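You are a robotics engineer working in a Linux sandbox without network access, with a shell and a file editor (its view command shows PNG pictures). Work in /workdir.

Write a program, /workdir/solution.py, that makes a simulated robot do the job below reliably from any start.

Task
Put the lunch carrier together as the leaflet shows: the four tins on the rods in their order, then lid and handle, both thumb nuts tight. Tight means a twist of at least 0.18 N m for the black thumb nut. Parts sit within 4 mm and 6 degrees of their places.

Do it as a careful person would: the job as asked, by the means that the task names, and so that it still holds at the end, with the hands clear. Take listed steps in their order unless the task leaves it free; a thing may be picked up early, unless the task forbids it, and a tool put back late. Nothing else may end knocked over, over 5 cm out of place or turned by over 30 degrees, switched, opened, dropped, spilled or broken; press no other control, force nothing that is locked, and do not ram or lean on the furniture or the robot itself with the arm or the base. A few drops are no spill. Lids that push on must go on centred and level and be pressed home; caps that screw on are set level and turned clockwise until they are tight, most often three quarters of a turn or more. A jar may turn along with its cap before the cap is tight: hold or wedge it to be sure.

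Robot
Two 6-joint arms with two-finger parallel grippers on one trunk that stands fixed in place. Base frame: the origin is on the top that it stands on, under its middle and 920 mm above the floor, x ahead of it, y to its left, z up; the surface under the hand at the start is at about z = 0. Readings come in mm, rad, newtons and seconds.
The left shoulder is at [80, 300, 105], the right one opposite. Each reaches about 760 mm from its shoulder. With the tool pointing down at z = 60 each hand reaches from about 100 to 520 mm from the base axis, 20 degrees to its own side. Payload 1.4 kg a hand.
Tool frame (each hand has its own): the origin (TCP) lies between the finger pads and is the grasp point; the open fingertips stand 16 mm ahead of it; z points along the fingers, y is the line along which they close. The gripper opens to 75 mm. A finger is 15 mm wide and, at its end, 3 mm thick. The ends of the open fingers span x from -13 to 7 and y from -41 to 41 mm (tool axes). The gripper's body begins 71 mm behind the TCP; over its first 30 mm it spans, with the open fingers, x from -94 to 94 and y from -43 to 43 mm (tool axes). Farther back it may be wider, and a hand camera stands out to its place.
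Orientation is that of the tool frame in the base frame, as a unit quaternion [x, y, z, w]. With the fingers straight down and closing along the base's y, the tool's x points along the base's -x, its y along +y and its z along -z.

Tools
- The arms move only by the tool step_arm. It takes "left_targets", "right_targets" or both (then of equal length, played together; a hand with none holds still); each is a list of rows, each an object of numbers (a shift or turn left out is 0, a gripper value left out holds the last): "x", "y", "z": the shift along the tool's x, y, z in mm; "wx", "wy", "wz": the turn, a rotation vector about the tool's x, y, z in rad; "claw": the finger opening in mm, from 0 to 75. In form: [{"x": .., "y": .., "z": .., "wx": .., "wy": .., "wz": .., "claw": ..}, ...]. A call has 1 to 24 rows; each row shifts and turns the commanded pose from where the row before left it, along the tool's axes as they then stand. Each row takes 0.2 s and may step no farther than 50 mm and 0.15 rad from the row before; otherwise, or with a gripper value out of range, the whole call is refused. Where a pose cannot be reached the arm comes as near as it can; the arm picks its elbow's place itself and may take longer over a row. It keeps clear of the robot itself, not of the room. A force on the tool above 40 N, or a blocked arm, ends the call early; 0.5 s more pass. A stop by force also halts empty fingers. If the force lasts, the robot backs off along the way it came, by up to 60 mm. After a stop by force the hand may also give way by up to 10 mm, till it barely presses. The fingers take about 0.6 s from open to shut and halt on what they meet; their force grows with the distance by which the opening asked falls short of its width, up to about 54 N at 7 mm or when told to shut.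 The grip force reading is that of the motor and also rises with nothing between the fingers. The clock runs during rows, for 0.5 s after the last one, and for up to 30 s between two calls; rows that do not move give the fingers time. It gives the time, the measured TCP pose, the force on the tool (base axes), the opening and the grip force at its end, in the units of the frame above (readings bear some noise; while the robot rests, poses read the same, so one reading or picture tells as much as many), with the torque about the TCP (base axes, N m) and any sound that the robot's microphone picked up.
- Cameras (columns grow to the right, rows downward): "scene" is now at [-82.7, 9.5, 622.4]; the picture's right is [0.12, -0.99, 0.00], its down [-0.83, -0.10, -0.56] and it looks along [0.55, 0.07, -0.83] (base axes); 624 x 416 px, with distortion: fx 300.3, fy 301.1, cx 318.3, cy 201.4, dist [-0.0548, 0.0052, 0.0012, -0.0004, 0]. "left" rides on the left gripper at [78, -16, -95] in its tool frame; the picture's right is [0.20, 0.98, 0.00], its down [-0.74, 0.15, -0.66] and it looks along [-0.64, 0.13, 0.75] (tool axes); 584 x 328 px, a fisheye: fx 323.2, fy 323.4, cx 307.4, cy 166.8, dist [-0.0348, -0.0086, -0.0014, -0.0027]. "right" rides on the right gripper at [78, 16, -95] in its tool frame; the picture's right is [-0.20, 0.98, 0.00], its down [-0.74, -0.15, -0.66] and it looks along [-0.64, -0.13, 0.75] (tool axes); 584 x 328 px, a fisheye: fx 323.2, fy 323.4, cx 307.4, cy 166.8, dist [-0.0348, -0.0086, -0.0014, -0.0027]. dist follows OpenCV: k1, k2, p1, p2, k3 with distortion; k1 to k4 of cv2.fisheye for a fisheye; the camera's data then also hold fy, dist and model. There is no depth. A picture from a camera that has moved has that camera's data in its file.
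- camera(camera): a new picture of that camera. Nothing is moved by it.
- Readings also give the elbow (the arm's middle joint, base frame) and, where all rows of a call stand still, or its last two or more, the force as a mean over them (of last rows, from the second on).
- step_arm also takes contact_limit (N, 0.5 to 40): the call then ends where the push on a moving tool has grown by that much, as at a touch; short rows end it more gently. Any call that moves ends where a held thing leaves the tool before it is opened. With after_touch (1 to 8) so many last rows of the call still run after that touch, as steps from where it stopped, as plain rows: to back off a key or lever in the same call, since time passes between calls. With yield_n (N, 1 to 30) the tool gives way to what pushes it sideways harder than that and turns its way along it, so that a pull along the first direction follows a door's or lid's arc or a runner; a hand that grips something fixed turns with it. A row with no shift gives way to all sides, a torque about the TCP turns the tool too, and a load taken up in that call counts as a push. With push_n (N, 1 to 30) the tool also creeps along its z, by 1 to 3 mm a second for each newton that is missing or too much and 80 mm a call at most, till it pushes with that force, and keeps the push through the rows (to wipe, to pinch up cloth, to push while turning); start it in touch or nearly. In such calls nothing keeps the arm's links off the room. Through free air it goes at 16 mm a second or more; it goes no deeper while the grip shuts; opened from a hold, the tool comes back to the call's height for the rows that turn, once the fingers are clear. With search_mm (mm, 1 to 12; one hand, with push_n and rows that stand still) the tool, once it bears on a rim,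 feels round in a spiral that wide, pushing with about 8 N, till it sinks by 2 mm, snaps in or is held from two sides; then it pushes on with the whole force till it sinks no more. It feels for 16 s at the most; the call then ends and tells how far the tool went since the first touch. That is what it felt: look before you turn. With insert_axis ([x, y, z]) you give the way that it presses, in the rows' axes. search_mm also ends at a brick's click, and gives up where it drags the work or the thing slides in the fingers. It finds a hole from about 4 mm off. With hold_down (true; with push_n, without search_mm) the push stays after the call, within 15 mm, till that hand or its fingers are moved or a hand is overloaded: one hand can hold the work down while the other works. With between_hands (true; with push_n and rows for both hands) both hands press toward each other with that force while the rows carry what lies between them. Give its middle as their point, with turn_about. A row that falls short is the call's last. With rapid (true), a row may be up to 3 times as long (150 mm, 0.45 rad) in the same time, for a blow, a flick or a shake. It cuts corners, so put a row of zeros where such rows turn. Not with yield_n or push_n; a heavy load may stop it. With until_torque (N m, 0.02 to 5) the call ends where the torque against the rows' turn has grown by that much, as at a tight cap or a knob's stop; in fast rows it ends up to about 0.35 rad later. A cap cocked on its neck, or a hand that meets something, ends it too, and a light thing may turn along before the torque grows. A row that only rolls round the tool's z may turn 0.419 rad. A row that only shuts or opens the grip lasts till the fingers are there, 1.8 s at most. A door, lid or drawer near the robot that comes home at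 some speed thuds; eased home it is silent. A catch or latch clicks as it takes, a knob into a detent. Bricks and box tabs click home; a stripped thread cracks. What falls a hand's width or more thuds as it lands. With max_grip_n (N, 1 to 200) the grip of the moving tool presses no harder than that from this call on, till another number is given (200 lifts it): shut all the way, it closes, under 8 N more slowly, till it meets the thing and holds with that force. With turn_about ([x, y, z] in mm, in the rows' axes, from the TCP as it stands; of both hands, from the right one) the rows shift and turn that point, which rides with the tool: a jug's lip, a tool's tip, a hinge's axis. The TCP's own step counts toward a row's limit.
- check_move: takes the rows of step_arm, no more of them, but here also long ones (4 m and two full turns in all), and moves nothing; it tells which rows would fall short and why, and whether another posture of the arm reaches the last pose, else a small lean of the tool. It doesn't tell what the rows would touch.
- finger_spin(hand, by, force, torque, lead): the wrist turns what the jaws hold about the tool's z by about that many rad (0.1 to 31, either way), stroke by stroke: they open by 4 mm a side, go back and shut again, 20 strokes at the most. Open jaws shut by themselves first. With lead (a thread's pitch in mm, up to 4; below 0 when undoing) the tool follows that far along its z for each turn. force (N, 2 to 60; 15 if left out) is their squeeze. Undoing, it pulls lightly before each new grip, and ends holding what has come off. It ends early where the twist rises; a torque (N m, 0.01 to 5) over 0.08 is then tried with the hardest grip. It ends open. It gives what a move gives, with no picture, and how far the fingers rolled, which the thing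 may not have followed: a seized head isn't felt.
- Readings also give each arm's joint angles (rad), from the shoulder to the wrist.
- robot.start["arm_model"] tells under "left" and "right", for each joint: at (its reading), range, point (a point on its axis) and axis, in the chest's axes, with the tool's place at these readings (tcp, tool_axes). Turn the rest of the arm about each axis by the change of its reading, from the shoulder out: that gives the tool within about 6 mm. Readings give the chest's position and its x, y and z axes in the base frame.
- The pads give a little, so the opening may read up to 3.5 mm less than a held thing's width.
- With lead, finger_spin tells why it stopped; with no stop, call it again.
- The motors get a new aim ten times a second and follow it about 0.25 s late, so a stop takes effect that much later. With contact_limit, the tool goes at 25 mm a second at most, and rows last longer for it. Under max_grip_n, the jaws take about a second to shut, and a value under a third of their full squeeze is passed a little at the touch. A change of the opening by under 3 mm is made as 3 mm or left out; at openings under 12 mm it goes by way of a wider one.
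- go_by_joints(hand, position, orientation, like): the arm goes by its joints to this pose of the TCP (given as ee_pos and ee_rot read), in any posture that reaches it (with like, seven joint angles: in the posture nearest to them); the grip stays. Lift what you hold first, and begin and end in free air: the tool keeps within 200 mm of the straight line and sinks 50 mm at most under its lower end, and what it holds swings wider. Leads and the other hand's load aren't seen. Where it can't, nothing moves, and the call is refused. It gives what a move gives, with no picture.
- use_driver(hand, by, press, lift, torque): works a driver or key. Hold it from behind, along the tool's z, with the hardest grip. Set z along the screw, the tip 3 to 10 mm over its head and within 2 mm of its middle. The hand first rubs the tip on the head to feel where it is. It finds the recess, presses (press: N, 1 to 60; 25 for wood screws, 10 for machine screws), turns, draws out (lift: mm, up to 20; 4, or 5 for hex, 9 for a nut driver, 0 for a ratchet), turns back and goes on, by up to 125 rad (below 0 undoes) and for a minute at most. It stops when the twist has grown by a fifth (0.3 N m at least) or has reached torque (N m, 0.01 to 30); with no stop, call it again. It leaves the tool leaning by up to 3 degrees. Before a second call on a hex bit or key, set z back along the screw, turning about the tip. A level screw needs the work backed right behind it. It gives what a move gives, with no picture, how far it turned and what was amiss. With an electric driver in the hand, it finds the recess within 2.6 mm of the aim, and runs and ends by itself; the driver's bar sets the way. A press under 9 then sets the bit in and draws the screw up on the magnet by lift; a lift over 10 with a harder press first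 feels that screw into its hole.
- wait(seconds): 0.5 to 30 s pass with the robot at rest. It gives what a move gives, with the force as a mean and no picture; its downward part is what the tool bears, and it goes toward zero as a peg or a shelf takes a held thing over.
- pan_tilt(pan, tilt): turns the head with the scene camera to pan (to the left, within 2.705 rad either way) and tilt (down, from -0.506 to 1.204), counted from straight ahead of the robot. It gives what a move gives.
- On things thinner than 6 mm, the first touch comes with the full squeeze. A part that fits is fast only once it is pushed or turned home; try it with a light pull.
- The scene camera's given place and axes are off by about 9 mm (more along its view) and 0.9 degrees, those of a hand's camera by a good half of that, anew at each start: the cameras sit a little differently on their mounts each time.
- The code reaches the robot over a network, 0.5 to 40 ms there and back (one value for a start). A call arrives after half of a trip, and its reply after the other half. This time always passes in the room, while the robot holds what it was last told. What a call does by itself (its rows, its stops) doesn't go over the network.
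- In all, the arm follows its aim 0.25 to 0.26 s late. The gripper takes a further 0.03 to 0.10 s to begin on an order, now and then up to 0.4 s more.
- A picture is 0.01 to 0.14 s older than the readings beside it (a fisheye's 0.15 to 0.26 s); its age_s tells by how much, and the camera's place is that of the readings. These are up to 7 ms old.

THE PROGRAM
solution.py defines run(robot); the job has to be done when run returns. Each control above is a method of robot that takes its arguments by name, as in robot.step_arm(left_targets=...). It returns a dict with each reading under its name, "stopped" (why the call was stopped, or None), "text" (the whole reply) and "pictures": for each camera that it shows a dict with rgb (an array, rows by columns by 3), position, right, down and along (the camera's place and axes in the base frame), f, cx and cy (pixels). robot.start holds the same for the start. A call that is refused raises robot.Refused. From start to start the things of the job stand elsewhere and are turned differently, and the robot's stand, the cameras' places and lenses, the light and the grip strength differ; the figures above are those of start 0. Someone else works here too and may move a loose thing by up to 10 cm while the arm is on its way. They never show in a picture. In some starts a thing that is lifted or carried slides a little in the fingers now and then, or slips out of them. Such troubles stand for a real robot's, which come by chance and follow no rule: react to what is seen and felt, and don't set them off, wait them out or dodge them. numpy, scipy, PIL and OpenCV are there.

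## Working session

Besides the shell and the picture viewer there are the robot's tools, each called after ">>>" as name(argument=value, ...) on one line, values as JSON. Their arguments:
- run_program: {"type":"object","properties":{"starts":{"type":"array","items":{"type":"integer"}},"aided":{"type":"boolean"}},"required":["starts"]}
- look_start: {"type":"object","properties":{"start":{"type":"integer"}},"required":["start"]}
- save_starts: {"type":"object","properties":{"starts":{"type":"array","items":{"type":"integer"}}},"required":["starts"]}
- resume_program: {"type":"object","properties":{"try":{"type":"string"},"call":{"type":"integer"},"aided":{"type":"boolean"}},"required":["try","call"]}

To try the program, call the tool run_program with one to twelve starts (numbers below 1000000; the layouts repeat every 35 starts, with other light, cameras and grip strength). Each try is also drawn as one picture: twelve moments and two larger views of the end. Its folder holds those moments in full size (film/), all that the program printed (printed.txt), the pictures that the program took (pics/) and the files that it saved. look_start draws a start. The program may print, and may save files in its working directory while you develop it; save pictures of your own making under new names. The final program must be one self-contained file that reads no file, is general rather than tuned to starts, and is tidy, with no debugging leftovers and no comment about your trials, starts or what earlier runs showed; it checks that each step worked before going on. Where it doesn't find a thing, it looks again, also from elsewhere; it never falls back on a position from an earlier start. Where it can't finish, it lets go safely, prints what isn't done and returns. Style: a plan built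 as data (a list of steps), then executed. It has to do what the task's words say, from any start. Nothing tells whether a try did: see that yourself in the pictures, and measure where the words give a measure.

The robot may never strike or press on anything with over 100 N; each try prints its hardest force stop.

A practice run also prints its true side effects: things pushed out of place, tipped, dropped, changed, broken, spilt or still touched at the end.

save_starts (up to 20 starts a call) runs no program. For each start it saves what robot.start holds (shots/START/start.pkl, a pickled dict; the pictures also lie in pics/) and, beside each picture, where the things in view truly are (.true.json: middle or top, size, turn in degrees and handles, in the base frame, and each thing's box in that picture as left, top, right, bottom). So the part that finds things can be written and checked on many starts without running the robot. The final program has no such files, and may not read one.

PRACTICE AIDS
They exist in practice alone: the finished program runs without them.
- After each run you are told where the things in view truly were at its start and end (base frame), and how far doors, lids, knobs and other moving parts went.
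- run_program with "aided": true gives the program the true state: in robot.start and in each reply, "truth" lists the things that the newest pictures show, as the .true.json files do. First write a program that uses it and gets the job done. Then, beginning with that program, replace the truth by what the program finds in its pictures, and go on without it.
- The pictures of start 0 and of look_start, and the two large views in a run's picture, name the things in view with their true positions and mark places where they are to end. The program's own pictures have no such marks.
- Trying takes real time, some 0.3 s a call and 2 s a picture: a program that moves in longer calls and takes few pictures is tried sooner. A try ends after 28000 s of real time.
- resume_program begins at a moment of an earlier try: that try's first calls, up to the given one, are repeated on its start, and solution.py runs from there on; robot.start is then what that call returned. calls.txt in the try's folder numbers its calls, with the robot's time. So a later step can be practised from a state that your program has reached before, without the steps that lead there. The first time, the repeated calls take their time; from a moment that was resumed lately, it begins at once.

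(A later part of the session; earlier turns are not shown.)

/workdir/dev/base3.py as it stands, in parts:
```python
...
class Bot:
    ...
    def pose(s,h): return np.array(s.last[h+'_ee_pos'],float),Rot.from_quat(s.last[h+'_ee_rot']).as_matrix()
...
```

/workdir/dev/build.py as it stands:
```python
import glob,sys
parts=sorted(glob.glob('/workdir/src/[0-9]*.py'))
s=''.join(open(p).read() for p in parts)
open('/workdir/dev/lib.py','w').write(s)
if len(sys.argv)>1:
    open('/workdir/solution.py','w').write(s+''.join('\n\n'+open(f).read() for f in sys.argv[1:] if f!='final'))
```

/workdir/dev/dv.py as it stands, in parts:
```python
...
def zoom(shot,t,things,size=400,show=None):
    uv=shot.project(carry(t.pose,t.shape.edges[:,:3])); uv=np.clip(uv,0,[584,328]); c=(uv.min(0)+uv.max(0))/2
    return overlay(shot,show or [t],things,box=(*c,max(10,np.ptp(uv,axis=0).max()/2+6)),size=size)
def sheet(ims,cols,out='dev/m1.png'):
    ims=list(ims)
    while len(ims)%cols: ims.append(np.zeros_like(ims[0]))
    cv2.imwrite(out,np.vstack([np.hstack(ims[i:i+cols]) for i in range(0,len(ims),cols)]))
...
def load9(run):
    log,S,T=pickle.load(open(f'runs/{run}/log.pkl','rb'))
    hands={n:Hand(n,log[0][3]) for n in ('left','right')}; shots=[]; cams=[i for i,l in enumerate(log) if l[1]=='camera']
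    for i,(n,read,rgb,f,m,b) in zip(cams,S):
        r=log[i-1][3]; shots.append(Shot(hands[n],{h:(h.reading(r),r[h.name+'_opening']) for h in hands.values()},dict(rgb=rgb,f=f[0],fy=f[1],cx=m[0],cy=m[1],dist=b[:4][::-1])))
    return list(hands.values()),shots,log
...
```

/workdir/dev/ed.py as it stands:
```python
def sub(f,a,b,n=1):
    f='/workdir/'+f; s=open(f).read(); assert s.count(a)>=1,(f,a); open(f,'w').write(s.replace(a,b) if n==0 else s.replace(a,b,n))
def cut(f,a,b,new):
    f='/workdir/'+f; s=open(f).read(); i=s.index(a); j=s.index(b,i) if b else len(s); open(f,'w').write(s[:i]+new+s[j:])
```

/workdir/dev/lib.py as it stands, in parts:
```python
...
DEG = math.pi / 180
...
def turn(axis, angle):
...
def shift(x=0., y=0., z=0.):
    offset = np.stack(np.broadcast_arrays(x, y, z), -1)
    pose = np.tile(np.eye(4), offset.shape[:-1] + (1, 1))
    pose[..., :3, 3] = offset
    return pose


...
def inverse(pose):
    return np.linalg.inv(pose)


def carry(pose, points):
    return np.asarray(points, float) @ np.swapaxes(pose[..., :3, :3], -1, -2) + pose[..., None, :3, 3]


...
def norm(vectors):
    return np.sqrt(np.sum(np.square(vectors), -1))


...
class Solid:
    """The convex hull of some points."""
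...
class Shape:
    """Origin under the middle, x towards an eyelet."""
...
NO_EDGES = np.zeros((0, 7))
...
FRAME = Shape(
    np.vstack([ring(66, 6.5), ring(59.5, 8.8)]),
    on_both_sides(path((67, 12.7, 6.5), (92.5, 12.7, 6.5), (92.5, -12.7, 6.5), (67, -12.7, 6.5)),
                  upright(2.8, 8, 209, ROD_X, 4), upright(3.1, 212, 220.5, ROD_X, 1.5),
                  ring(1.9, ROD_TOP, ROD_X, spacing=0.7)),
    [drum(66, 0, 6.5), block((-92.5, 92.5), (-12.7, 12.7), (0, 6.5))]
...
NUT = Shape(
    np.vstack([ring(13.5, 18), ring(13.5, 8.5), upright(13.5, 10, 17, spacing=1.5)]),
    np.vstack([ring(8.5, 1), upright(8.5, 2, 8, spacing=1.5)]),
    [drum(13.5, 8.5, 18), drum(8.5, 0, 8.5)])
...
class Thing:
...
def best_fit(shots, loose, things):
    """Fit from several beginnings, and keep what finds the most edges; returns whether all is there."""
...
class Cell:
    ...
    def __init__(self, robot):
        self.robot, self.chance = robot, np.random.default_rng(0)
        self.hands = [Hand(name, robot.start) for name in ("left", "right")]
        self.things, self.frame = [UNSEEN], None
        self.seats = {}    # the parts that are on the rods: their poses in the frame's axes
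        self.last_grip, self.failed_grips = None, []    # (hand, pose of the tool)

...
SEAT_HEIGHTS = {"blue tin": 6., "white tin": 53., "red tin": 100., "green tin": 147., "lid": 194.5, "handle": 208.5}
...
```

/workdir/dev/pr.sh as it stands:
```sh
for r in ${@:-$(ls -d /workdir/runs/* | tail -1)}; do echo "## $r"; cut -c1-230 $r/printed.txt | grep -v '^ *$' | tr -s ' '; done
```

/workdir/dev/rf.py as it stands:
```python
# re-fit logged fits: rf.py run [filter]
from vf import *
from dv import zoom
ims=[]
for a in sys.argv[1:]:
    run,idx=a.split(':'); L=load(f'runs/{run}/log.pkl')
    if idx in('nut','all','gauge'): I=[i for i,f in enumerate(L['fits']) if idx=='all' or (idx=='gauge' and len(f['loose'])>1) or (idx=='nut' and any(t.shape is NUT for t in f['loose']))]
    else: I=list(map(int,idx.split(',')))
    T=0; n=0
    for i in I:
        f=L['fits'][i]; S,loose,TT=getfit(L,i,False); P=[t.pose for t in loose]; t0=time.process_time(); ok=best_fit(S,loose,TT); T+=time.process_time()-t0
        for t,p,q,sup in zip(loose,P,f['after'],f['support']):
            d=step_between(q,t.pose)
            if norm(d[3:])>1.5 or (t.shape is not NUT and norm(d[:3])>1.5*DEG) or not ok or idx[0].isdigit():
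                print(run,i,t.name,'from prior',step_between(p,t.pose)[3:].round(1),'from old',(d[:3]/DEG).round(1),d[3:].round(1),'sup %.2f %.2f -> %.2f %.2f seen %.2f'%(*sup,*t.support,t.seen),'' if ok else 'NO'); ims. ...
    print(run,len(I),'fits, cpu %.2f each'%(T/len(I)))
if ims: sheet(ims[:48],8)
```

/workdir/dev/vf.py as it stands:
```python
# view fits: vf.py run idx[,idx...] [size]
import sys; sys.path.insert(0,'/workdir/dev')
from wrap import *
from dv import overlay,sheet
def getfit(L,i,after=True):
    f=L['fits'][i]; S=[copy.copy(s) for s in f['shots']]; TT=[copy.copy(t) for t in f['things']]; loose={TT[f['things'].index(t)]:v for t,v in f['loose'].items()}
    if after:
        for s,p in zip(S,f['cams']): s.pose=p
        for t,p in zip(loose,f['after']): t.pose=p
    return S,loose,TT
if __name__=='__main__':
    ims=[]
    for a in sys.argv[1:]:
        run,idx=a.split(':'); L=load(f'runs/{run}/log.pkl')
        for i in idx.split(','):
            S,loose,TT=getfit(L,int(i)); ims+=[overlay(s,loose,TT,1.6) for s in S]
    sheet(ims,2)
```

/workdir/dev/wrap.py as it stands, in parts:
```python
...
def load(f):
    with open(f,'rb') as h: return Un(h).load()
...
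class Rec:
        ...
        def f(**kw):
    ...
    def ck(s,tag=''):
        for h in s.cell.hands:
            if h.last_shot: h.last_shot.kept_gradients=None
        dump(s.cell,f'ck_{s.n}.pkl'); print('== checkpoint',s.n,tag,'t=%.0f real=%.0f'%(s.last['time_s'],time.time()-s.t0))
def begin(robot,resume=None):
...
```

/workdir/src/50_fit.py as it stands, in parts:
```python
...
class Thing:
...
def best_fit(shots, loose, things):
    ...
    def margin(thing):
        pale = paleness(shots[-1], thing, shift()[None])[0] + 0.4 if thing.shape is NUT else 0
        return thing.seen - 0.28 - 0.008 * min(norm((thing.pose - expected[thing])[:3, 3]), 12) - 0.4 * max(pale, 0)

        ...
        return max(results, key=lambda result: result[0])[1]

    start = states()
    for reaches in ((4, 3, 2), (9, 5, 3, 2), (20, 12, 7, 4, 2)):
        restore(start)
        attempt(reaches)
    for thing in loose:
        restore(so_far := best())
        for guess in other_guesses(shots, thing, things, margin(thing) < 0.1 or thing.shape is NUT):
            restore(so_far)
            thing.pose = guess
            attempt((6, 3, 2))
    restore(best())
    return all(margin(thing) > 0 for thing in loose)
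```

View /workdir/dev/m1.png

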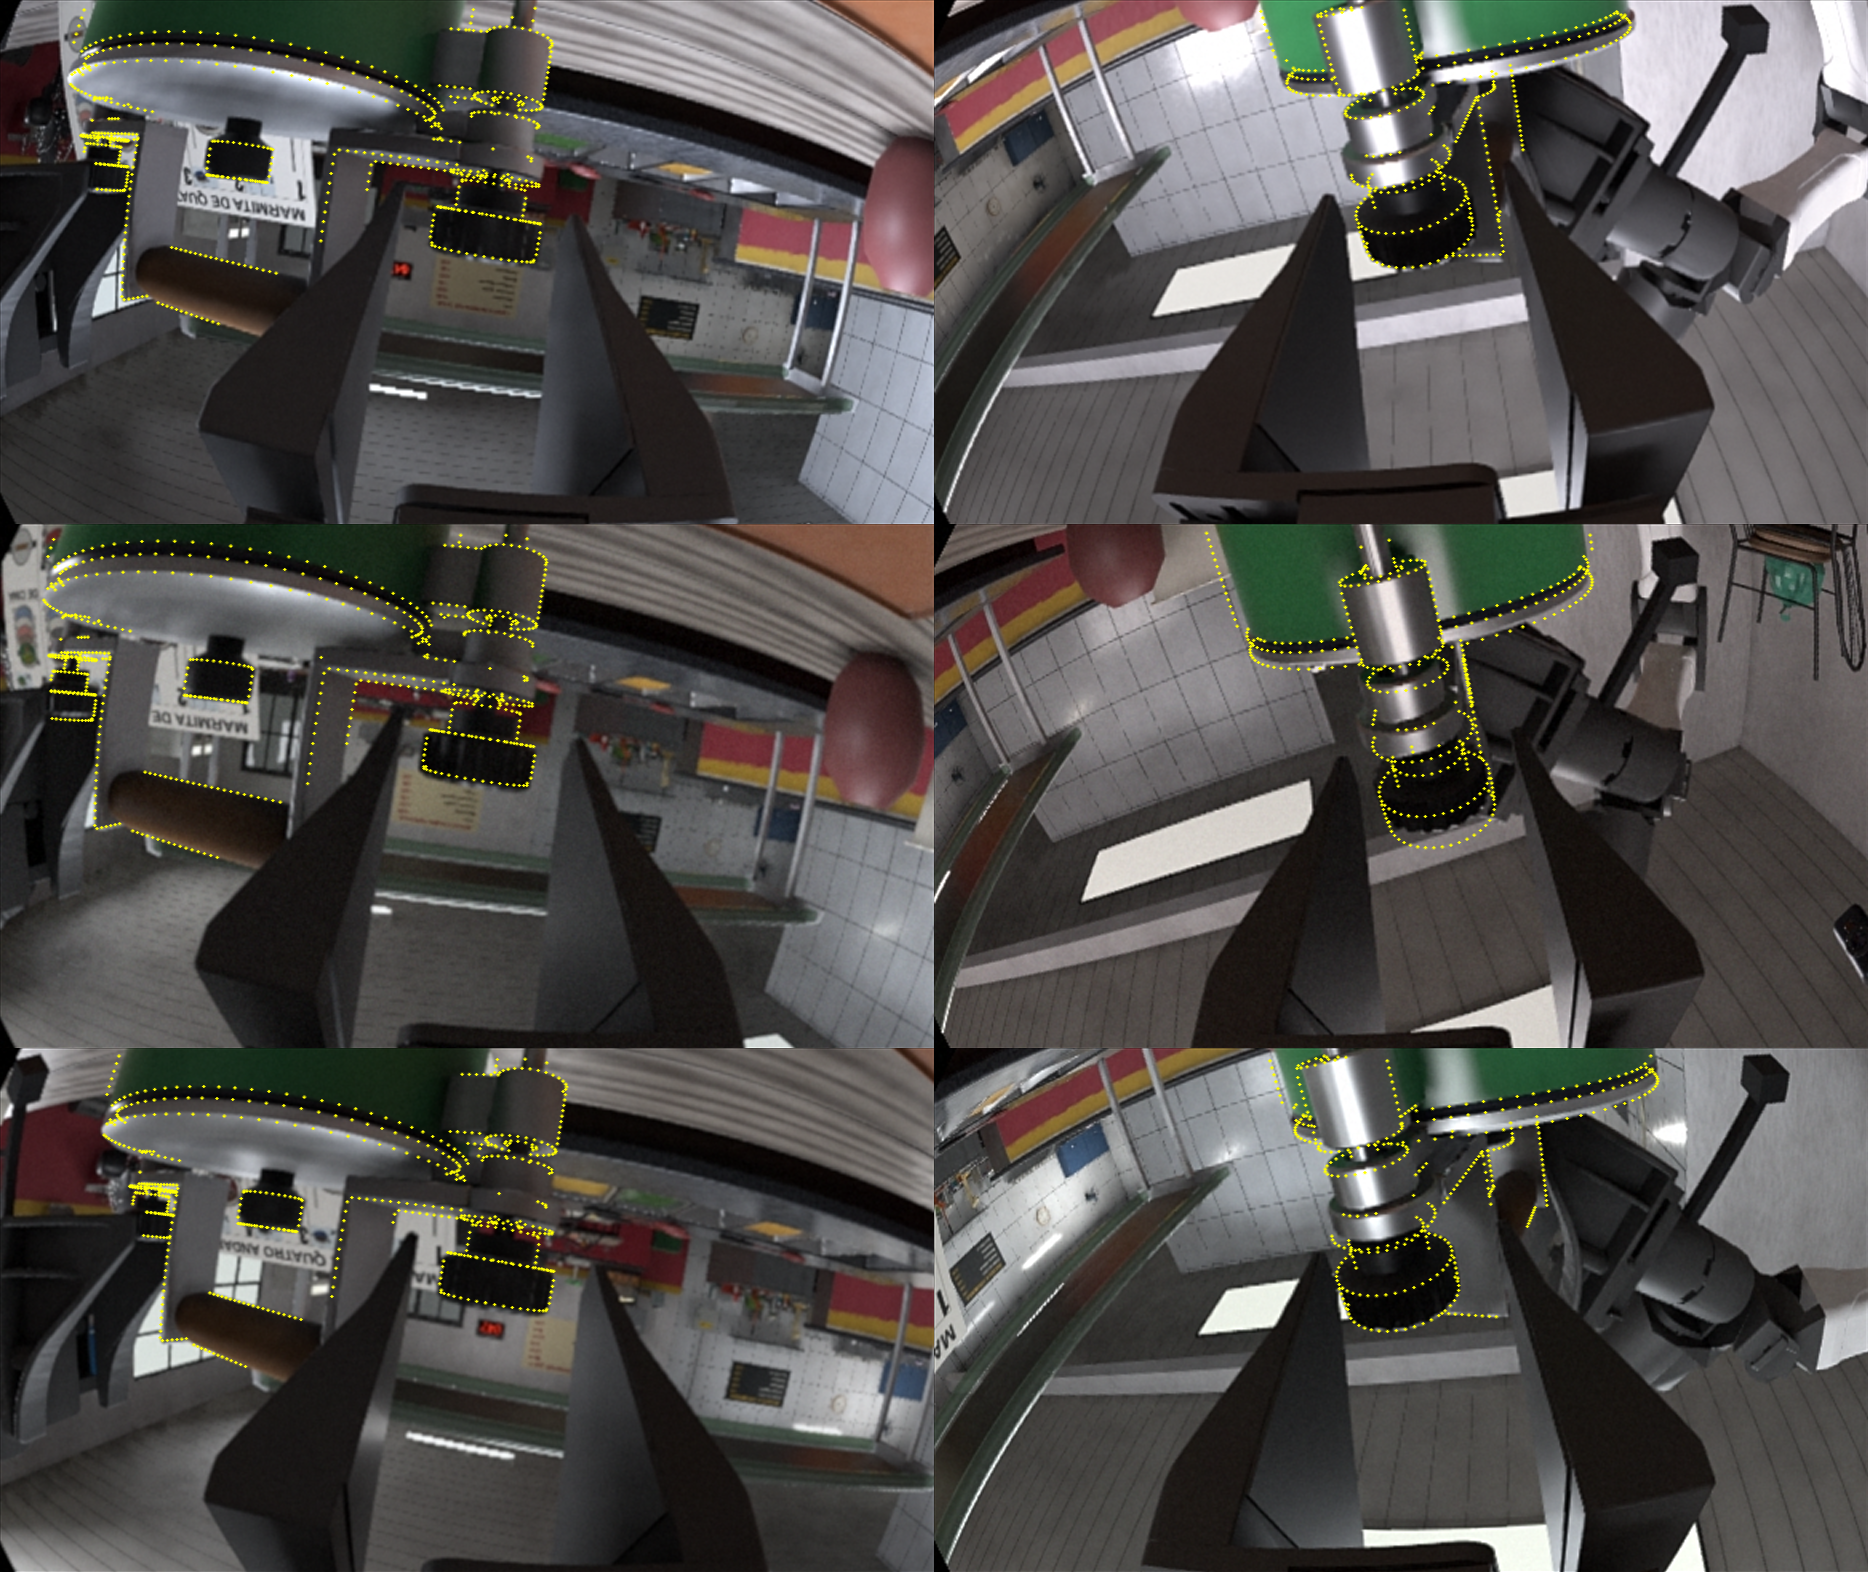

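```bash
cd /workdir; export OMP_NUM_THREADS=1; cat > dev/rf3.py <<'EOF'
# carrier-as-one fit on logged looks at nuts on rods
from vf import *
from dv import zoom
import os
rng=np.random.default_rng(0); ims=[]; V=int(os.environ.get('V',0))
def build(TT,nut):
    F=[t for t in TT if t.shape is FRAME][0]
    seats={F:shift()}
    for t in TT:
        s=inverse(F.pose)@t.pose
        if t.name in SEAT_HEIGHTS: seats[t]=shift(z=SEAT_HEIGHTS[t.name])
        if t.shape is NUT and s[2,3]>200: seats[t]=shift(80*np.sign(s[0,3]),0,np.clip(s[2,3],214.5,219))
    def ed(t):
        e=t.shape.edges
        if V>=1: e=np.vstack([t.shape.body,t.shape.ends[np.abs(t.shape.ends[:,5])>.9]])
        if V>=2 and t.shape is NUT: e=e[(np.abs(e[:,5])>.9)|(e[:,2]>17)]
        return e
    E=np.vstack([np.c_[carry(s,ed(t)[:,:3]),ed(t)[:,3:]] for t,s in seats.items()])
    sol=[Solid(carry(s,x.points)) for t,s in seats.items() for x in t.shape.solids]
    return Thing('carrier',Shape(E,NO_EDGES,sol),F.pose),seats[nut]
SP=np.r_[[0.3*DEG]*2,0.06,5,5,1.5]
if __name__=='__main__':
  G=[];B=[]
  for run in sys.argv[2:]:
    L=load(f'runs/{run}/log.pkl'); I=[i for i,f in enumerate(L['fits']) if any(t.shape is NUT and t.pose[2,3]>200 for t in f['loose']) and len(f['loose'])==1 and len(f['shots'])==1]
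    res=[]; seen=[]; D=[]; t0=time.process_time()
    for i in I[::int(sys.argv[1])]:
        S,loose,TT=getfit(L,i,False); t=list(loose)[0]; f=L['fits'][i]; old=inverse(f['cams'][0])@f['after'][0]; cam=S[0].pose
        C,seat=build(TT,t); ok=best_fit(S,{C:SP},[C]); seen.append(C.seen); s0=C.seen
        if not ok: res.append('x'); ims.append(zoom(S[0],C,[C],200)); continue
        ref=inverse(S[0].pose)@C.pose@seat; rp=C.pose; D.append((cam@(ref-old))[:3,3])
        S,loose,TT=getfit(L,i,False); a=rng.uniform(0,7); C.pose=shift(13*np.cos(a),13*np.sin(a),rng.normal(0,1.5))@rp@turn(Z,rng.normal(0,3*DEG))
        ok=best_fit(S,{C:SP},[C]); e=norm((inverse(S[0].pose)@C.pose@seat-ref)[:3,3])
        res.append(('.' if ok else ',') if e<4 else 'n' if not ok else 'W%d'%e)
        if e>=4: B.append('%d:%.2f/%.2f'%(e,C.seen,s0))
    print(V,run,''.join(res),'seen',np.percentile(seen,[0,10,50,90]).round(2),'d',np.percentile(norm(np.array(D)),[50,75,90,100]).round(1),'cpu %.1f'%((time.process_time()-t0)/2/len(seen)),flush=True)
  print(V,' '.join(B))
  if ims: sheet(ims[:40],8)
EOF
R="024_start0 024_start17 024_start19 024_start26 024_start31 024_start20"; (V=1 timeout 550 python3 dev/rf3.py 5 $R >/tmp/a & V=2 timeout 550 python3 dev/rf3.py 5 $R > /tmp/b; wait); cat /tmp/a /tmp/b
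```

```text
1 024_start0 n......n..W12.W5n.x.nW6x...x.... seen [0.22 0.37 0.45 0.5 ] d [2.7 4.3 5.9 9.7] cpu 0.3
1 024_start17 .......W10.....n..n seen [0.39 0.4  0.46 0.54] d [2.1 4.4 7.2 9.5] cpu 0.3
1 024_start19 .n.,W4n.....W6W10..W5W13...W9n.W13. seen [0.39 0.4  0.46 0.49] d [1.9 4.4 7.  8.5] cpu 0.3
1 024_start26 .n.n..W4.W4n.W6.nW9n seen [0.34 0.39 0.42 0.51] d [3.5 5.1 7.5 8.9] cpu 0.3
1 024_start31 ...n.W5n..n.n.W8....... seen [0.39 0.41 0.49 0.55] d [2.3 4.6 6.5 7.9] cpu 0.2
1 024_start20 W11.W13..,n.n..W14.n,W9...... seen [0.44 0.45 0.49 0.56] d [0.8 2.  2.6 8. ] cpu 0.3
1 19:0.33/0.56 24:0.33/0.41 12:0.40/0.45 5:0.42/0.43 32:0.31/0.43 21:0.34/0.50 6:0.40/0.39 10:0.38/0.41 6:0.33/0.45 7:0.37/0.40 16:0.30/0.49 4:0.44/0.49 18:0.28/0.48 6:0.40/0.46 10:0.40/0.45 5:0.43/0.39 13:0.39/0.42 9:0.41/0.39 18:0.36/0.66 13:0.38/0.47 6:0.31/0.42 13:0.31/0.45 4:0.41/0.39 4:0.38/0.41 13:0.35/0.42 6:0.38/0.34 9:0.37/0.53 9:0.43/0.53 18:0.30/0.43 16:0.29/0.43 5:0.41/0.45 31:0.33/0.53 11:0.31/0.44 10:0.34/0.43 8:0.40/0.39 11:0.46/0.54 13:0.48/0.61 29:0.27/0.46 23:0.22/0.48 14:0.39/0.49 15:0.37/0.49 9:0.37/0.45
2 024_start0 nW4.W7...W24..W18n...x.n.x...xW6... seen [0.28 0.37 0.46 0.51] d [2.6 3.8 5.9 7. ] cpu 0.3
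2 024_start17 ..W22....W7...W11.nW10.. seen [0.42 0.43 0.48 0.57] d [2.7 4.8 5.9 9. ] cpu 0.2
2 024_start19 .W16...n.....nW13...W9....W8.W8. seen [0.42 0.42 0.47 0.5 ] d [2.9 5.7 6.9 8.3] cpu 0.2
2 024_start26 .n.n..W7..W11W5W6.W6W9n seen [0.38 0.42 0.45 0.51] d [2.8 5.  5.3 8.9] cpu 0.3
2 024_start31 ..W9n..W18n...W11W4...,..W9. seen [0.35 0.42 0.52 0.58] d [2.2 4.1 7.1 7.4] cpu 0.2
2 024_start20 W9W7W15..W6n.W7....W15nW16W11W4.... seen [0.44 0.46 0.5  0.57] d [0.9 1.4 2.5 8. ] cpu 0.2
2 25:0.28/0.57 4:0.46/0.45 7:0.42/0.45 24:0.38/0.42 18:0.39/0.46 6:0.35/0.44 17:0.27/0.50 6:0.46/0.45 22:0.37/0.46 7:0.40/0.45 11:0.40/0.45 6:0.36/0.49 10:0.42/0.57 16:0.35/0.47 17:0.31/0.46 7:0.36/0.47 13:0.40/0.45 9:0.42/0.45 8:0.41/0.66 8:0.40/0.51 6:0.34/0.46 13:0.33/0.48 7:0.44/0.45 11:0.38/0.45 5:0.40/0.43 6:0.44/0.38 6:0.55/0.51 9:0.47/0.55 11:0.36/0.43 9:0.47/0.56 7:0.36/0.44 18:0.37/0.58 6:0.34/0.42 11:0.38/0.46 4:0.46/0.54 9:0.46/0.61 9:0.47/0.54 7:0.41/0.46 15:0.51/0.61 6:0.39/0.55 18:0.27/0.44 7:0.39/0.47 15:0.41/0.50 4:0.27/0.44 16:0.40/0.50 11:0.41/0.56 4:0.42/0.47
```

```bash
cd /workdir; for r in runs/024*; do echo "## $r"; grep -aE "^Could|^While|checkpoint [0-9]+ [a-rt-z]|checkpoint [0-9]+ sta|^turners|^variant" $r/printed.txt | sed 's/== checkpoint //; s/put the //; s/ on the rods//; s/ real=.*//' | cut -c1-130 | tr '\n' ';'; echo; done
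```

```text
## runs/024_start0
variant 30 0.45 4;64 find the parts t=136;220 stand the frame within reach of both hands t=498;304 blue tin t=702;419 white tin t=934;548 red tin t=1188;603 green tin t=1300;686 lid t=1473;773 handle t=1642;828 start the left nut t=1758;900 start the right nut t=1893;turners [('left', 55, -2, 65), ('right', 85, 92, 65)];Could not tighten both nuts: the second nut is not where it was;turners [('left', 55, -2, 70), ('right', 85, 95, 70)];Could not tighten both nuts: the second nut is not where it was;turners [('left', 55, -12, 60), ('right', 85, 85, 60)];Could not tighten both nuts: the second nut is not where it was;turners [('left', 55, -17, 60), ('right', 85, 80, 60)];Could not tighten both nuts: a hand has missed its nut;1870 tighten both nuts t=3868;
## runs/024_start13
variant 200 0.6 4;64 find the parts t=136;225 stand the frame within reach of both hands t=498;313 blue tin t=698;397 white tin t=888;475 red tin t=1057;529 green tin t=1168;
## runs/024_start17
variant 200 0.6 4;64 find the parts t=137;298 stand the frame within reach of both hands t=659;357 blue tin t=789;Could not white tin: the white tin is not where it was;Could not white tin: no grip on the white tin that suits its place;700 white tin t=1509;763 red tin t=1649;Could not green tin: the fingers don't hold the green tin;894 green tin t=1919;973 lid t=2081;1051 handle t=2246;1089 start the left nut t=2325;1129 start the right nut t=2413;Could not tighten both nuts: the second nut is not where it was;turners [('left', 65, 13, 85), ('right', 85, 105, 85)];turners [('left', 65, 8, 80), ('right', 85, 102, 80)];turners [('left', 75, 13, 80), ('right', 85, 100, 80)];turners [('left', 75, -2, 65), ('right', 85, 87, 65)];turners [('left', 75, -18, 50), ('right', 85, 80, 50)];turners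 [('left', 75, -22, 45), ('right', 85, 80, 45)];turners [('left', 85, -28, 35), ('right', 85, 78, 35)];1674 tighten both nuts t=3536;1684 take the hands clear t=3566;
## runs/024_start19
variant 40 0.5 8;Could not find the parts: not found: second nut;252 find the parts t=623;546 stand the frame within reach of both hands t=1318;630 blue tin t=1498;687 white tin t=1614;775 red tin t=1800;831 green tin t=1926;909 lid t=2080;Could not handle: no clear way for the left arm;1083 handle t=2451;1125 start the left nut t=2540;1162 start the right nut t=2627;turners [('left', 55, -12, 40), ('right', 85, 85, 40)];turners [('left', 55, -3, 55), ('right', 85, 90, 55)];1620 tighten both nuts t=3467;1629 take the hands clear t=3490;
## runs/024_start20
variant 30 0.45 4;64 find the parts t=137;Could not stand the frame within reach of both hands: the frame doesn't slide: stopped in row 24 (left hand): the arm was blocked;;373 stand the frame within reach of both hands t=844;452 blue tin t=1033;541 white tin t=1218;Could not red tin: the fingers don't hold the red tin;673 red tin t=1499;735 green tin t=1633;Could not lid: the lid is not where it was;910 lid t=2007;991 handle t=2173;1032 start the left nut t=2253;1074 start the right nut t=2345;turners [('left', 75, -8, 50), ('right', 85, 77, 50)];Could not tighten both nuts: the second nut is not where it was;Could not tighten both nuts: the first nut is not where it was;Could not tighten both nuts: the first nut is not where it was;turners [('left', 75, -8, 45), ('right', 85, 78, 45)];turners [('left', 85, -12, 35), ('right', 85, 72, 35)];turners [('left', 75, -22, 30), ('right', 85, 70, 30)];turners [('left', 75, -28, 25), ('right', 85, 70, 25)];Could not tighten both nuts: no room to turn the nuts;1704 tighten both nuts t=3552;
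## runs/024_start26
variant 200 1.0 4;64 find the parts t=136;64 stand the frame within reach of both hands t=136;125 blue tin t=311;188 white tin t=497;246 red tin t=639;310 green tin t=786;468 lid t=1228;549 handle t=1399;589 start the left nut t=1488;641 start the right nut t=1587;turners [('left', 55, 3, 90), ('right', 85, 105, 90)];Could not tighten both nuts: turning the nuts: stopped in row 5 (left hand): the held thing left the tool; the commanded pose is n;turners [('left', 65, -12, 70), ('right', 85, 85, 70)];turners [('left', 75, -32, 50), ('right', 85, 80, 50)];turners [('left', 75, -37, 45), ('right', 85, 82, 45)];Could not tighten both nuts: the first nut is not where it was;turners [('left', 75, -58, 25), ('right', 85, 80, 25)];turners [('left', 75, -68, 20), ('right', 75, 68, 20)];Could not tighten both nuts: no room to turn the nuts;Could not tighten both nuts: no room to turn the nuts;1315 tighten both nuts t=3078;
## runs/024_start31
variant 40 0.5 8;64 find the parts t=136;64 stand the frame within reach of both hands t=136;118 blue tin t=298;202 white tin t=476;262 red tin t=610;317 green tin t=727;390 lid t=890;469 handle t=1051;508 start the left nut t=1128;Could not start the right nut: the second nut is not where it was;619 start the right nut t=1382;turners [('left', 75, 3, 75), ('right', 85, 92, 75)];turners [('left', 75, -2, 70), ('right', 85, 88, 70)];turners [('left', 85, -8, 55), ('right', 85, 77, 55)];turners [('left', 85, -18, 45), ('right', 85, 75, 45)];turners [('left', 85, -22, 40), ('right', 85, 75, 40)];turners [('left', 75, -32, 40), ('right', 85, 75, 40)];turners [('left', 75, -42, 30), ('right', 85, 72, 30)];turners [('left', 75, -47, 25), ('right', 85, 72, 25)];1203 tighten both nuts t=2579;1213 take the hands clear t=2606;
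## runs/024_start6
variant 200 1.0 4;64 find the parts t=136;221 stand the frame within reach of both hands t=502;288 blue tin t=676;371 white tin t=851;431 red tin t=999;Could not green tin: the left arm stopped on its way: stopped in row 1 (left hand): the held thing left the tool; the commanded po;While putting back: the fingers don't hold the green tin;595 green tin t=1356;674 lid t=1511;751 handle t=1684;Could not start the left nut: the first nut is not where it was;870 start the left nut t=1950;909 start the right nut t=2028;turners [('left', 85, 3, 85), ('right', 85, 95, 85)];turners [('left', 85, -2, 80), ('right', 85, 90, 80)];Could not tighten both nuts: the second nut is not where it was;turners [('left', 85, -17, 60), ('right', 85, 80, 60)];turners [('left', 85, -32, 45), ('right', 85, 77, 45)];turners [('left', 85, -47, 30), ('right', 85, 75, 30)];turners [('left', 75, -58, 25), ('right', 85, 72, 25)];Could not tighten both nuts: no room to turn the nuts;Could not tighten both nuts: no room to turn the nuts;Could not tighten both nuts: no room to turn the nuts;1545 tighten both nuts t=3402;
```

```bash
cd /workdir; export OMP_NUM_THREADS=1; PYTHONPATH=dev python3 - <<'EOF'
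from ed import *
sub('src/50_fit.py','margin(thing) < 0.1 or thing.shape is NUT)','margin(thing) < 0.1)')
sub('dev/rf.py',"if idx=='all' or","if (idx=='all' and not(len(f['loose'])==1 and any(t.shape is NUT and t.pose[2,3]>200 for t in f['loose'])) and len(f['shots'])<5) or")
EOF
python3 dev/build.py; (timeout 570 python3 dev/rf.py 024_start0:all 024_start17:all 024_start19:all >/tmp/a & timeout 570 python3 dev/rf.py 024_start26:all 024_start31:all 024_start6:all 024_start20:all > /tmp/b; wait); cat /tmp/a /tmp/b | tr -s ' ' | cut -c1-170
```

```text
024_start0 80 fits, cpu 0.51 each
024_start17 48 white tin from prior [ 1. -0.1 2.3] from old [ 0.6 -0.1 -7.9] [-2. -3.3 0.1] sup 0.59 0.25 -> 0.48 0.33 seen 0.45 
024_start17 49 white tin from prior [ 0. 0. -0.2] from old [ -0.1 0.2 -11.3] [-1. -5.5 1.4] sup 0.56 0.25 -> 0.58 0.53 seen 0.56 
024_start17 50 white tin from prior [18.2 8.7 -9. ] from old [ 0. -0.1 0.3] [22.9 6.4 -9.4] sup 0.10 0.13 -> 0.19 0.22 seen 0.20 NO
024_start17 62 white tin from prior [-0.1 1.1 -1. ] from old [0.3 0.5 1.3] [-0.6 -3.1 0.9] sup 0.60 0.64 -> 0.54 0.62 seen 0.56 
024_start17 63 white tin from prior [-0.4 1.1 2.2] from old [ 0.6 -0. -7.9] [-1.8 -3.4 0.2] sup 0.58 0.24 -> 0.48 0.34 seen 0.45 
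024_start17 64 white tin from prior [ 0. 0. -0.3] from old [ -0.5 0.7 -11.2] [-0.4 -4.9 1.7] sup 0.58 0.20 -> 0.56 0.52 seen 0.55 
024_start17 65 white tin from prior [-0.5 -1.2 -0.6] from old [ 0.5 0.1 -12.7] [-0.3 -1.4 -0.1] sup 0.57 0.16 -> 0.53 0.49 seen 0.51 
024_start17 66 white tin from prior [-0.4 -3.2 1. ] from old [ 0.4 0.4 -12. ] [-0.4 -3.4 0.6] sup 0.55 0.16 -> 0.53 0.53 seen 0.53 
024_start17 69 white tin from prior [ 0.5 4.1 -1.7] from old [-0. -0. 2.9] [ 0.1 0.1 -0.1] sup 0.57 0.27 -> 0.57 0.63 seen 0.59 
024_start17 71 white tin from prior [-0.5 -0.6 2.2] from old [ 0. 0. -5.] [ 0. -0.1 0. ] sup 0.61 0.25 -> 0.60 0.40 seen 0.55 
024_start17 72 white tin from prior [ 2. 4.5 -2.3] from old [ 0.3 0. -2.9] [ 0.5 0.3 -0.4] sup 0.55 0.31 -> 0.57 0.42 seen 0.53 
024_start17 90 fits, cpu 0.40 each
024_start19 63 white tin from prior [ 2.1 -2.4 -0.2] from old [ 0.1 0.1 -6.2] [0.2 0. 0. ] sup 0.65 0.29 -> 0.65 0.49 seen 0.59 
024_start19 69 red tin from prior [ 1. -0.4 -0.2] from old [-0.2 -0.2 -0.2] [ 2. -0.6 0.8] sup 0.53 0.46 -> 0.57 0.48 seen 0.54 
024_start19 74 red tin from prior [-0.1 1. 0.2] from old [-0.1 -0.1 -2. ] [-0.3 -0. 0.1] sup 0.69 0.55 -> 0.70 0.53 seen 0.65 
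024_start19 76 fits, cpu 0.39 each
024_start26 37 frame from prior [-0.3 -0.5 0.3] from old [ 0. -0. 0.1] [-1.5 -0.6 1.2] sup 0.70 0.53 -> 0.71 0.48 seen 0.52 
024_start26 61 fits, cpu 0.52 each
024_start31 7 white tin from prior [-0.7 0.4 0.3] from old [-0. 0.2 0.5] [ 0.4 -4.8 1.3] sup 0.61 0.54 -> 0.59 0.54 seen 0.58 
024_start31 9 white tin from prior [4.7 6.4 0.6] from old [ 0.3 -0.6 -8.2] [ 2.9 4.5 -1.5] sup 0.65 0.14 -> 0.58 0.37 seen 0.52 
024_start31 10 white tin from prior [-0.2 -0.1 -0.4] from old [-0. 0.1 -9.7] [-0.1 -0.1 0. ] sup 0.63 0.16 -> 0.61 0.50 seen 0.58 
024_start31 58 second nut from prior [-7.1 11.9 9.5] from old [ 0. 0. -0.] [-6.9 6.2 7.1] sup 0.14 0.05 -> 0.24 0.08 seen 0.19 NO
024_start31 63 fits, cpu 0.45 each
024_start6 27 blue tin from prior [-1.2 1.2 0.5] from old [ 0. -0.1 -0.1] [-2. 0.7 0.3] sup 0.55 0.43 -> 0.56 0.43 seen 0.51 
024_start6 63 green tin from prior [ 1. -10.4 -7.2] from old [-0.2 -0.3 -9.2] [-0.3 -0.1 0. ] sup 0.64 0.24 -> 0.63 0.46 seen 0.58 
024_start6 64 green tin from prior [-1.1 -1. 0.2] from old [ 0.1 -0.1 -7.3] [-0.5 -0.3 -0.1] sup 0.60 0.28 -> 0.61 0.59 seen 0.61 
024_start6 65 green tin from prior [-1.6 -0.6 -5.7] from old [ 0.1 -0.6 -9.3] [-0.5 0.5 0.1] sup 0.59 0.25 -> 0.64 0.50 seen 0.60 
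024_start6 66 green tin from prior [-1.9 -1.3 -1.2] from old [ 0.3 0.5 -8.6] [-0.8 -0.7 0.3] sup 0.65 0.29 -> 0.62 0.60 seen 0.61 
024_start6 67 green tin from prior [-1.4 -0.9 -0.6] from old [ 0.3 0.4 -8.8] [-0.2 -0.8 -0.1] sup 0.65 0.26 -> 0.62 0.55 seen 0.60 
024_start6 67 frame from prior [0. 0. 2.1] from old [ 0. 0. -0.3] [-0.3 -0.5 1.8] sup 0.60 0.64 -> 0.59 0.55 seen 0.56 
024_start6 86 handle from prior [-1.4 0.3 1. ] from old [0.3 0.2 2. ] [-1.4 0.2 0.6] sup 0.69 0.65 -> 0.59 0.70 seen 0.66 
024_start6 92 first nut from prior [0.7 0.2 0.1] from old [-0. 0. 0.] [-0.1 0.1 -0. ] sup 0.00 0.00 -> 0.00 0.00 seen 0.00 NO
024_start6 104 second nut from prior [0.6 0.4 0.9] from old [ 0.1 -0.8 0. ] [ 1.1 2.2 -0.1] sup 0.36 0.60 -> 0.35 0.61 seen 0.48 
024_start6 71 fits, cpu 0.42 each
024_start20 14 frame from prior [-0.4 1.8 -0.1] from old [ 0.1 -0.1 0.2] [-0.1 -1.6 0.5] sup 0.83 0.56 -> 0.80 0.58 seen 0.68 
024_start20 54 blue tin from prior [-1.6 -9.8 0.1] from old [-0.9 0.1 2.8] [ 0.1 0.2 -0.7] sup 0.52 0.42 -> 0.61 0.38 seen 0.52 
024_start20 58 blue tin from prior [ 4.3 5.1 -1.5] from old [ 0.1 -0.2 6.5] [ 0.2 0.4 -0. ] sup 0.68 0.33 -> 0.70 0.56 seen 0.65 
024_start20 66 white tin from prior [ 0.1 0.3 -0.6] from old [-0.3 0.1 1. ] [ 0.8 -2.3 0.9] sup 0.58 0.52 -> 0.60 0.50 seen 0.58 
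024_start20 103 lid from prior [ 2.5 3.3 -0.7] from old [-0. -0. -0.] [-0. 0.1 0. ] sup 0.09 0.13 -> 0.09 0.12 seen 0.11 NO
024_start20 81 fits, cpu 0.39 each
```

```bash
cd /workdir; export OMP_NUM_THREADS=1; grep -n "margin(thing) < 0.1" src/50_fit.py; bash dev/pr.sh runs/024_start17 | sed -n '/checkpoint 357/,/checkpoint 700/p' | grep -v "tray\|fit#5[1-9]" | cut -c1-170 | head -50; echo; bash dev/pr.sh runs/024_start20 | sed -n '1,/checkpoint 373/p' | grep -v "tin\|tray\|nut\|lid\|handle" | cut -c1-200 | head -30
```

```text
177:        for guess in other_guesses(shots, thing, things, margin(thing) < 0.1):
== checkpoint 357 put the blue tin on the rods t=789 real=1241
 fit#46 [362] white tin (267.4 -220.8 4.7 yaw 88.47 tilt 0.33) moved [0.2 0.3 0. ] [-0. 0.7 -0.1] sup 0.60 0.50 0.58 
 fit#47 [365] white tin (267.4 -220.6 4.7 yaw 88.22 tilt 0.44) moved [ 0.1 0. -0.3] [ 0.2 0. -0.1] sup 0.61 0.46 0.57 
 fit#48 [380] white tin (234.9 106.6 2.1 yaw 47.41 tilt 0.16) moved [ 0.1 -0.1 2.7] [2.9 3.2 2.1] sup 0.59 0.25 0.50 
 fit#49 [382] white tin (236.0 112.2 1.3 yaw 50.43 tilt 0.38) moved [ 0.1 -0.1 3. ] [ 1. 5.5 -1.6] sup 0.56 0.25 0.48 
 fit#50 [387] white tin (231.6 114.2 2.1 yaw 49.69 tilt 0.47) moved [ 0.1 0.1 -0.7] [-4.8 2.3 0.4] sup 0.10 0.13 0.11 NO 
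Could not put the white tin on the rods: the white tin is not where it was
 fit#61 [457] white tin (181.3 185.7 1.9 yaw 39.26 tilt 0.44) moved [ 0.4 -0.1 -0.1] [ 0. 1.6 -1.7] sup 0.56 0.57 0.56 
 fit#62 [460] white tin (181.8 189.9 -0.3 yaw 37.82 tilt 0.54) moved [-0.3 -0.4 -1.5] [ 0.5 4.1 -1.8] sup 0.60 0.64 0.61 
 fit#63 [473] white tin (233.2 105.5 2.0 yaw 46.96 tilt 0.20) moved [ 0.2 -0.1 2.7] [1.4 4.5 2. ] sup 0.58 0.24 0.49 
 fit#64 [475] white tin (233.6 110.7 0.7 yaw 49.97 tilt 1.04) moved [ 0.5 -0.6 3. ] [ 0.4 4.9 -2. ] sup 0.58 0.20 0.49 
 fit#65 [477] white tin (233.8 110.9 0.4 yaw 50.35 tilt 0.79) moved [-0.3 0.2 0.4] [-0.1 0.2 -0.4] sup 0.57 0.16 0.42 
 fit#66 [480] white tin (233.8 111.0 0.4 yaw 50.35 tilt 0.59) moved [-0. 0.2 0. ] [-0. 0.2 0.3] sup 0.55 0.16 0.40 
 fit#67 [493] white tin (231.6 106.9 2.0 yaw 43.04 tilt 0.28) moved [ 0.3 -0.1 -1.4] [0.8 5.8 2. ] sup 0.63 0.47 0.57 
 fit#68 [495] white tin (231.6 107.1 2.5 yaw 43.02 tilt 0.36) moved [-0. 0. -0.] [-0. -0.1 -0.4] sup 0.60 0.54 0.57 
 fit#69 [497] white tin (231.9 111.2 1.2 yaw 40.32 tilt 0.35) moved [-0. 0. -2.7] [ 0.3 4. -1.6] sup 0.57 0.27 0.49 
 fit#70 [500] white tin (233.8 113.3 -0.1 yaw 42.37 tilt 0.47) moved [-0. -0.4 2. ] [ 2. 2. -0.8] sup 0.57 0.60 0.57 
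 fit#71 [515] white tin (232.6 101.7 2.2 yaw 44.16 tilt 0.30) moved [ 0.1 -0.3 -0.9] [-0.5 -0.5 2.2] sup 0.61 0.25 0.51 
 fit#72 [517] white tin (234.2 106.0 1.1 yaw 40.53 tilt 1.03) moved [ 0.2 -0.6 -3.6] [ 1.5 4.2 -1.9] sup 0.55 0.31 0.49 
 fit#73 [519] white tin (234.6 105.2 0.4 yaw 38.15 tilt 1.19) moved [ 0.5 0.2 -2.4] [ 0.2 -0.4 -0.8] sup 0.57 0.42 0.52 
 fit#74 [522] white tin (234.8 102.4 0.8 yaw 38.81 tilt 0.76) moved [-0.1 0.7 0.7] [ 0.3 -2.9 0.5] sup 0.57 0.54 0.55 
 fit#75 [538] white tin (230.2 105.2 2.0 yaw 47.98 tilt 0.34) moved [ 0.3 -0.1 3.2] [-0.4 1.9 2. ] sup 0.59 0.44 0.53 
 fit#76 [540] white tin (229.9 105.4 2.9 yaw 48.07 tilt 0.39) moved [-0. 0.1 0.1] [-0.3 0. 0. ] sup 0.58 0.51 0.55 
Could not put the white tin on the rods: no grip on the white tin that suits its place
 fit#77 [607] blue tin (381.7 144.2 7.0 yaw 101.96 tilt 0.00) moved [ 0. 0. -0.1] [ 0.2 -0.3 -1. ] sup 0.67 0.61 0.65 
 fit#78 [607] white tin (228.9 106.4 2.1 yaw 48.13 tilt 0.42) moved [-0. -0. 0.] [-0.8 0.7 -1.6] sup 0.74 0.61 0.69 
 fit#79 [607] red tin (266.8 514.6 4.3 yaw 81.44 tilt 0.00) moved [-0. -0. -0.] [0.1 0. 0. ] sup 0.66 0.61 0.64 
 fit#80 [607] green tin (359.8 373.5 4.3 yaw 83.65 tilt 0.00) moved [ 0. -0. 0.] [-0.1 -0. 0.1] sup 0.67 0.65 0.66 
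 fit#81 [607] lid (446.9 -216.5 4.6 yaw 94.39 tilt 0.00) moved [-0. -0. -0.] [-0.3 0.2 0.3] sup 0.88 0.66 0.78 
 fit#82 [607] handle (427.3 -51.6 4.5 yaw 1.47 tilt 0.00) moved [-0. -0. 0.] [-0.1 0.1 0.2] sup 0.72 0.75 0.74 
 fit#83 [607] first nut (287.5 -42.3 4.3 yaw -0.00 tilt 0.00) moved [ 0. 0. -0.] [-0.6 -0. 0.2] sup 0.78 0.79 0.78 
 fit#84 [607] second nut (239.1 -101.3 4.3 yaw -0.00 tilt 0.00) moved [0. 0. 0.] [-0.2 -0.1 0.1] sup 0.80 0.77 0.80 
 fit#87 [610] white tin (228.8 105.0 1.6 yaw 47.59 tilt 0.04) moved [ 0. 0. -0.5] [-0. -1.3 -0.5] sup 0.64 0.50 0.59 
 fit#88 [613] white tin (228.9 105.9 1.9 yaw 47.66 tilt 0.16) moved [ 0.1 -0. 0.1] [0. 0.9 0.5] sup 0.69 0.46 0.62 
 fit#89 [630] white tin (382.8 138.8 235.4 yaw 98.09 tilt 1.74) moved [-1.2 0.9 -4. ] [ 1.6 -4.6 -1.7] sup 0.66 0.55 0.63 [-4.2 -5.5 39.9 -3.9 4.9 43.2]
 fit#89 [630] frame (382.3 143.4 2.6 yaw 101.80 tilt 0.00) moved [ 0. 0. -0.2] [ 0.6 -0.8 0.6] sup 0.58 0.56 0.57 
 fit#90 [640] white tin (382.2 142.4 199.8 yaw 102.04 tilt 0.20) moved [ 0.1 0.3 -0. ] [-0.3 -1.4 -0.4] sup 0.63 0.49 0.59 [-0.7 1.2 6. -0.7 0.2 6.2]
 fit#90 [640] frame (382.9 143.2 2.4 yaw 101.69 tilt 0.00) moved [ 0. 0. -0.1] [ 0.6 -0.2 -0.2] sup 0.55 0.63 0.61 
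 fit#91 [653] white tin (384.2 145.6 182.6 yaw 101.11 tilt 1.52) moved [ 0.8 -1.1 -0.3] [0.8 2. 1.6] sup 0.61 0.52 0.59 [ 1.4 -2. -9.3 1.5 -0.2 -11.4]
 fit#91 [653] frame (382.8 143.4 1.7 yaw 101.78 tilt 0.00) moved [0. 0. 0.1] [-0.1 0.2 -0.7] sup 0.54 0.63 0.60 
 fit#92 [661] white tin (383.2 143.8 205.1 yaw 101.19 tilt 0.23) moved [-1.1 0.8 0.2] [-0.9 -2.3 -1.4] sup 0.65 0.49 0.61 [ 0.1 -1.1 11.5 0.1 -0. 11.9]
 fit#92 [661] frame (382.6 143.6 2.1 yaw 101.57 tilt 0.00) moved [-0. 0. -0.2] [-0.2 0.2 0.4] sup 0.54 0.58 0.57 
 fit#93 [672] white tin (383.3 144.0 200.0 yaw 101.68 tilt 0.11) moved [0.2 0. 0.1] [ 1.2 1.6 -0.3] sup 0.64 0.45 0.59 [ 1.1 -0.4 6.5 1.1 -0.6 6.6]
 fit#93 [672] frame (383.1 142.9 2.1 yaw 101.60 tilt 0.00) moved [0. 0. 0.] [ 0.4 -0.8 0. ] sup 0.60 0.62 0.62 
 fit#94 [687] white tin (382.9 141.9 178.7 yaw 101.40 tilt 0.36) moved [-0.2 -0.2 -0.1] [ 0.3 -0.7 0. ] sup 0.62 0.51 0.59 [ -0.7 0.3 -14.5 -0.7 0.8 -13.5]
 fit#94 [687] frame (383.2 142.9 1.4 yaw 101.59 tilt 0.00) moved [ 0. 0. -0.] [ 0.2 -0. -0.7] sup 0.60 0.64 0.63 
 fit#95 [698] white tin (383.1 143.3 54.9 yaw 101.14 tilt 0.25) moved [-0. -0.3 -0.1] [-0.6 2.4 0.5] sup 0.56 0.44 0.53 
 fit#96 [700] white tin (384.2 143.5 54.6 yaw 100.82 tilt 0.37) moved [-0. -0.1 -0.3] [ 1. 0.2 -0.7] sup 0.55 0.56 0.56 
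Done: put the white tin on the rods
== checkpoint 700 put the white tin on the rods t=1509 real=2151

## runs/024_start20
variant 30 0.45 4
Done: find the parts
== checkpoint 64 find the parts t=137 real=362
 fit#0 [67] frame (284.6 227.4 1.7 yaw 165.60 tilt 0.03) moved [-0. -0. -0.5] [0.9 2.1 1.2] sup 0.80 0.69 0.74 
 fit#1 [70] frame (285.0 226.8 2.2 yaw 166.31 tilt 0.10) moved [0. 0.1 0.7] [ 0.3 -0.7 0.2] sup 0.86 0.75 0.80 
 fit#7 [142] frame (323.7 271.6 1.9 yaw -145.30 tilt 0.00) moved [ 0. -0. 9.9] [ 5.4 -15. 0.4] sup 0.69 0.73 0.71 
 fit#13 [144] frame (323.8 274.2 1.8 yaw -145.29 tilt 0.21) moved [-0.2 -0.1 0. ] [ 0.1 2.5 -0.1] sup 0.71 0.59 0.64 
 fit#14 [147] frame (323.5 277.6 1.1 yaw -146.87 tilt 0.40) moved [-0.2 0.2 -1.6] [-0.3 3.4 -0.6] sup 0.83 0.56 0.68 
 [151] ['the left forearm leant on something, up to 42 N', 'hardest press of base, trunk or arm so far: 42 N', 'stops so far: 1', 'stopped in row 24 (left hand): the arm was blocked; the commanded pos
 [152] ['the left forearm leant on something, up to 14 N', 'hardest press of base, trunk or arm so far: 42 N', 'stops so far: 1']
 [153] ['the left forearm leant on something, up to 4 N', 'hardest press of base, trunk or arm so far: 42 N', 'stops so far: 1']
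 [154] ['the left forearm leant on something, up to 7 N', 'hardest press of base, trunk or arm so far: 42 N', 'stops so far: 1']
 [155] ['hardest press of base, trunk or arm so far: 42 N', 'stops so far: 1']
 [156] ['hardest press of base, trunk or arm so far: 42 N', 'stops so far: 1']
 [157] ['hardest press of base, trunk or arm so far: 42 N', 'stops so far: 1']
 [158] ['hardest press of base, trunk or arm so far: 42 N', 'stops so far: 1']
 [159] ['hardest press of base, trunk or arm so far: 42 N', 'stops so far: 1']
 [160] ['hardest press of base, trunk or arm so far: 42 N', 'stops so far: 1']
 [162] ['hardest press of base, trunk or arm so far: 42 N', 'stops so far: 1']
 [164] ['hardest press of base, trunk or arm so far: 42 N', 'stops so far: 1']
 [166] ['hardest press of base, trunk or arm so far: 42 N', 'stops so far: 1']
 [168] ['hardest press of base, trunk or arm so far: 42 N', 'stops so far: 1']
 [170] ['hardest press of base, trunk or arm so far: 42 N', 'stops so far: 1']
 [172] ['hardest press of base, trunk or arm so far: 42 N', 'stops so far: 1']
 [174] ['hardest press of base, trunk or arm so far: 42 N', 'stops so far: 1']
 [175] ['hardest press of base, trunk or arm so far: 42 N', 'stops so far: 1']
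 [177] ['hardest press of base, trunk or arm so far: 42 N', 'stops so far: 1']
 [179] ['hardest press of base, trunk or arm so far: 42 N', 'stops so far: 1']
 [180] ['hardest press of base, trunk or arm so far: 42 N', 'stops so far: 1']
```

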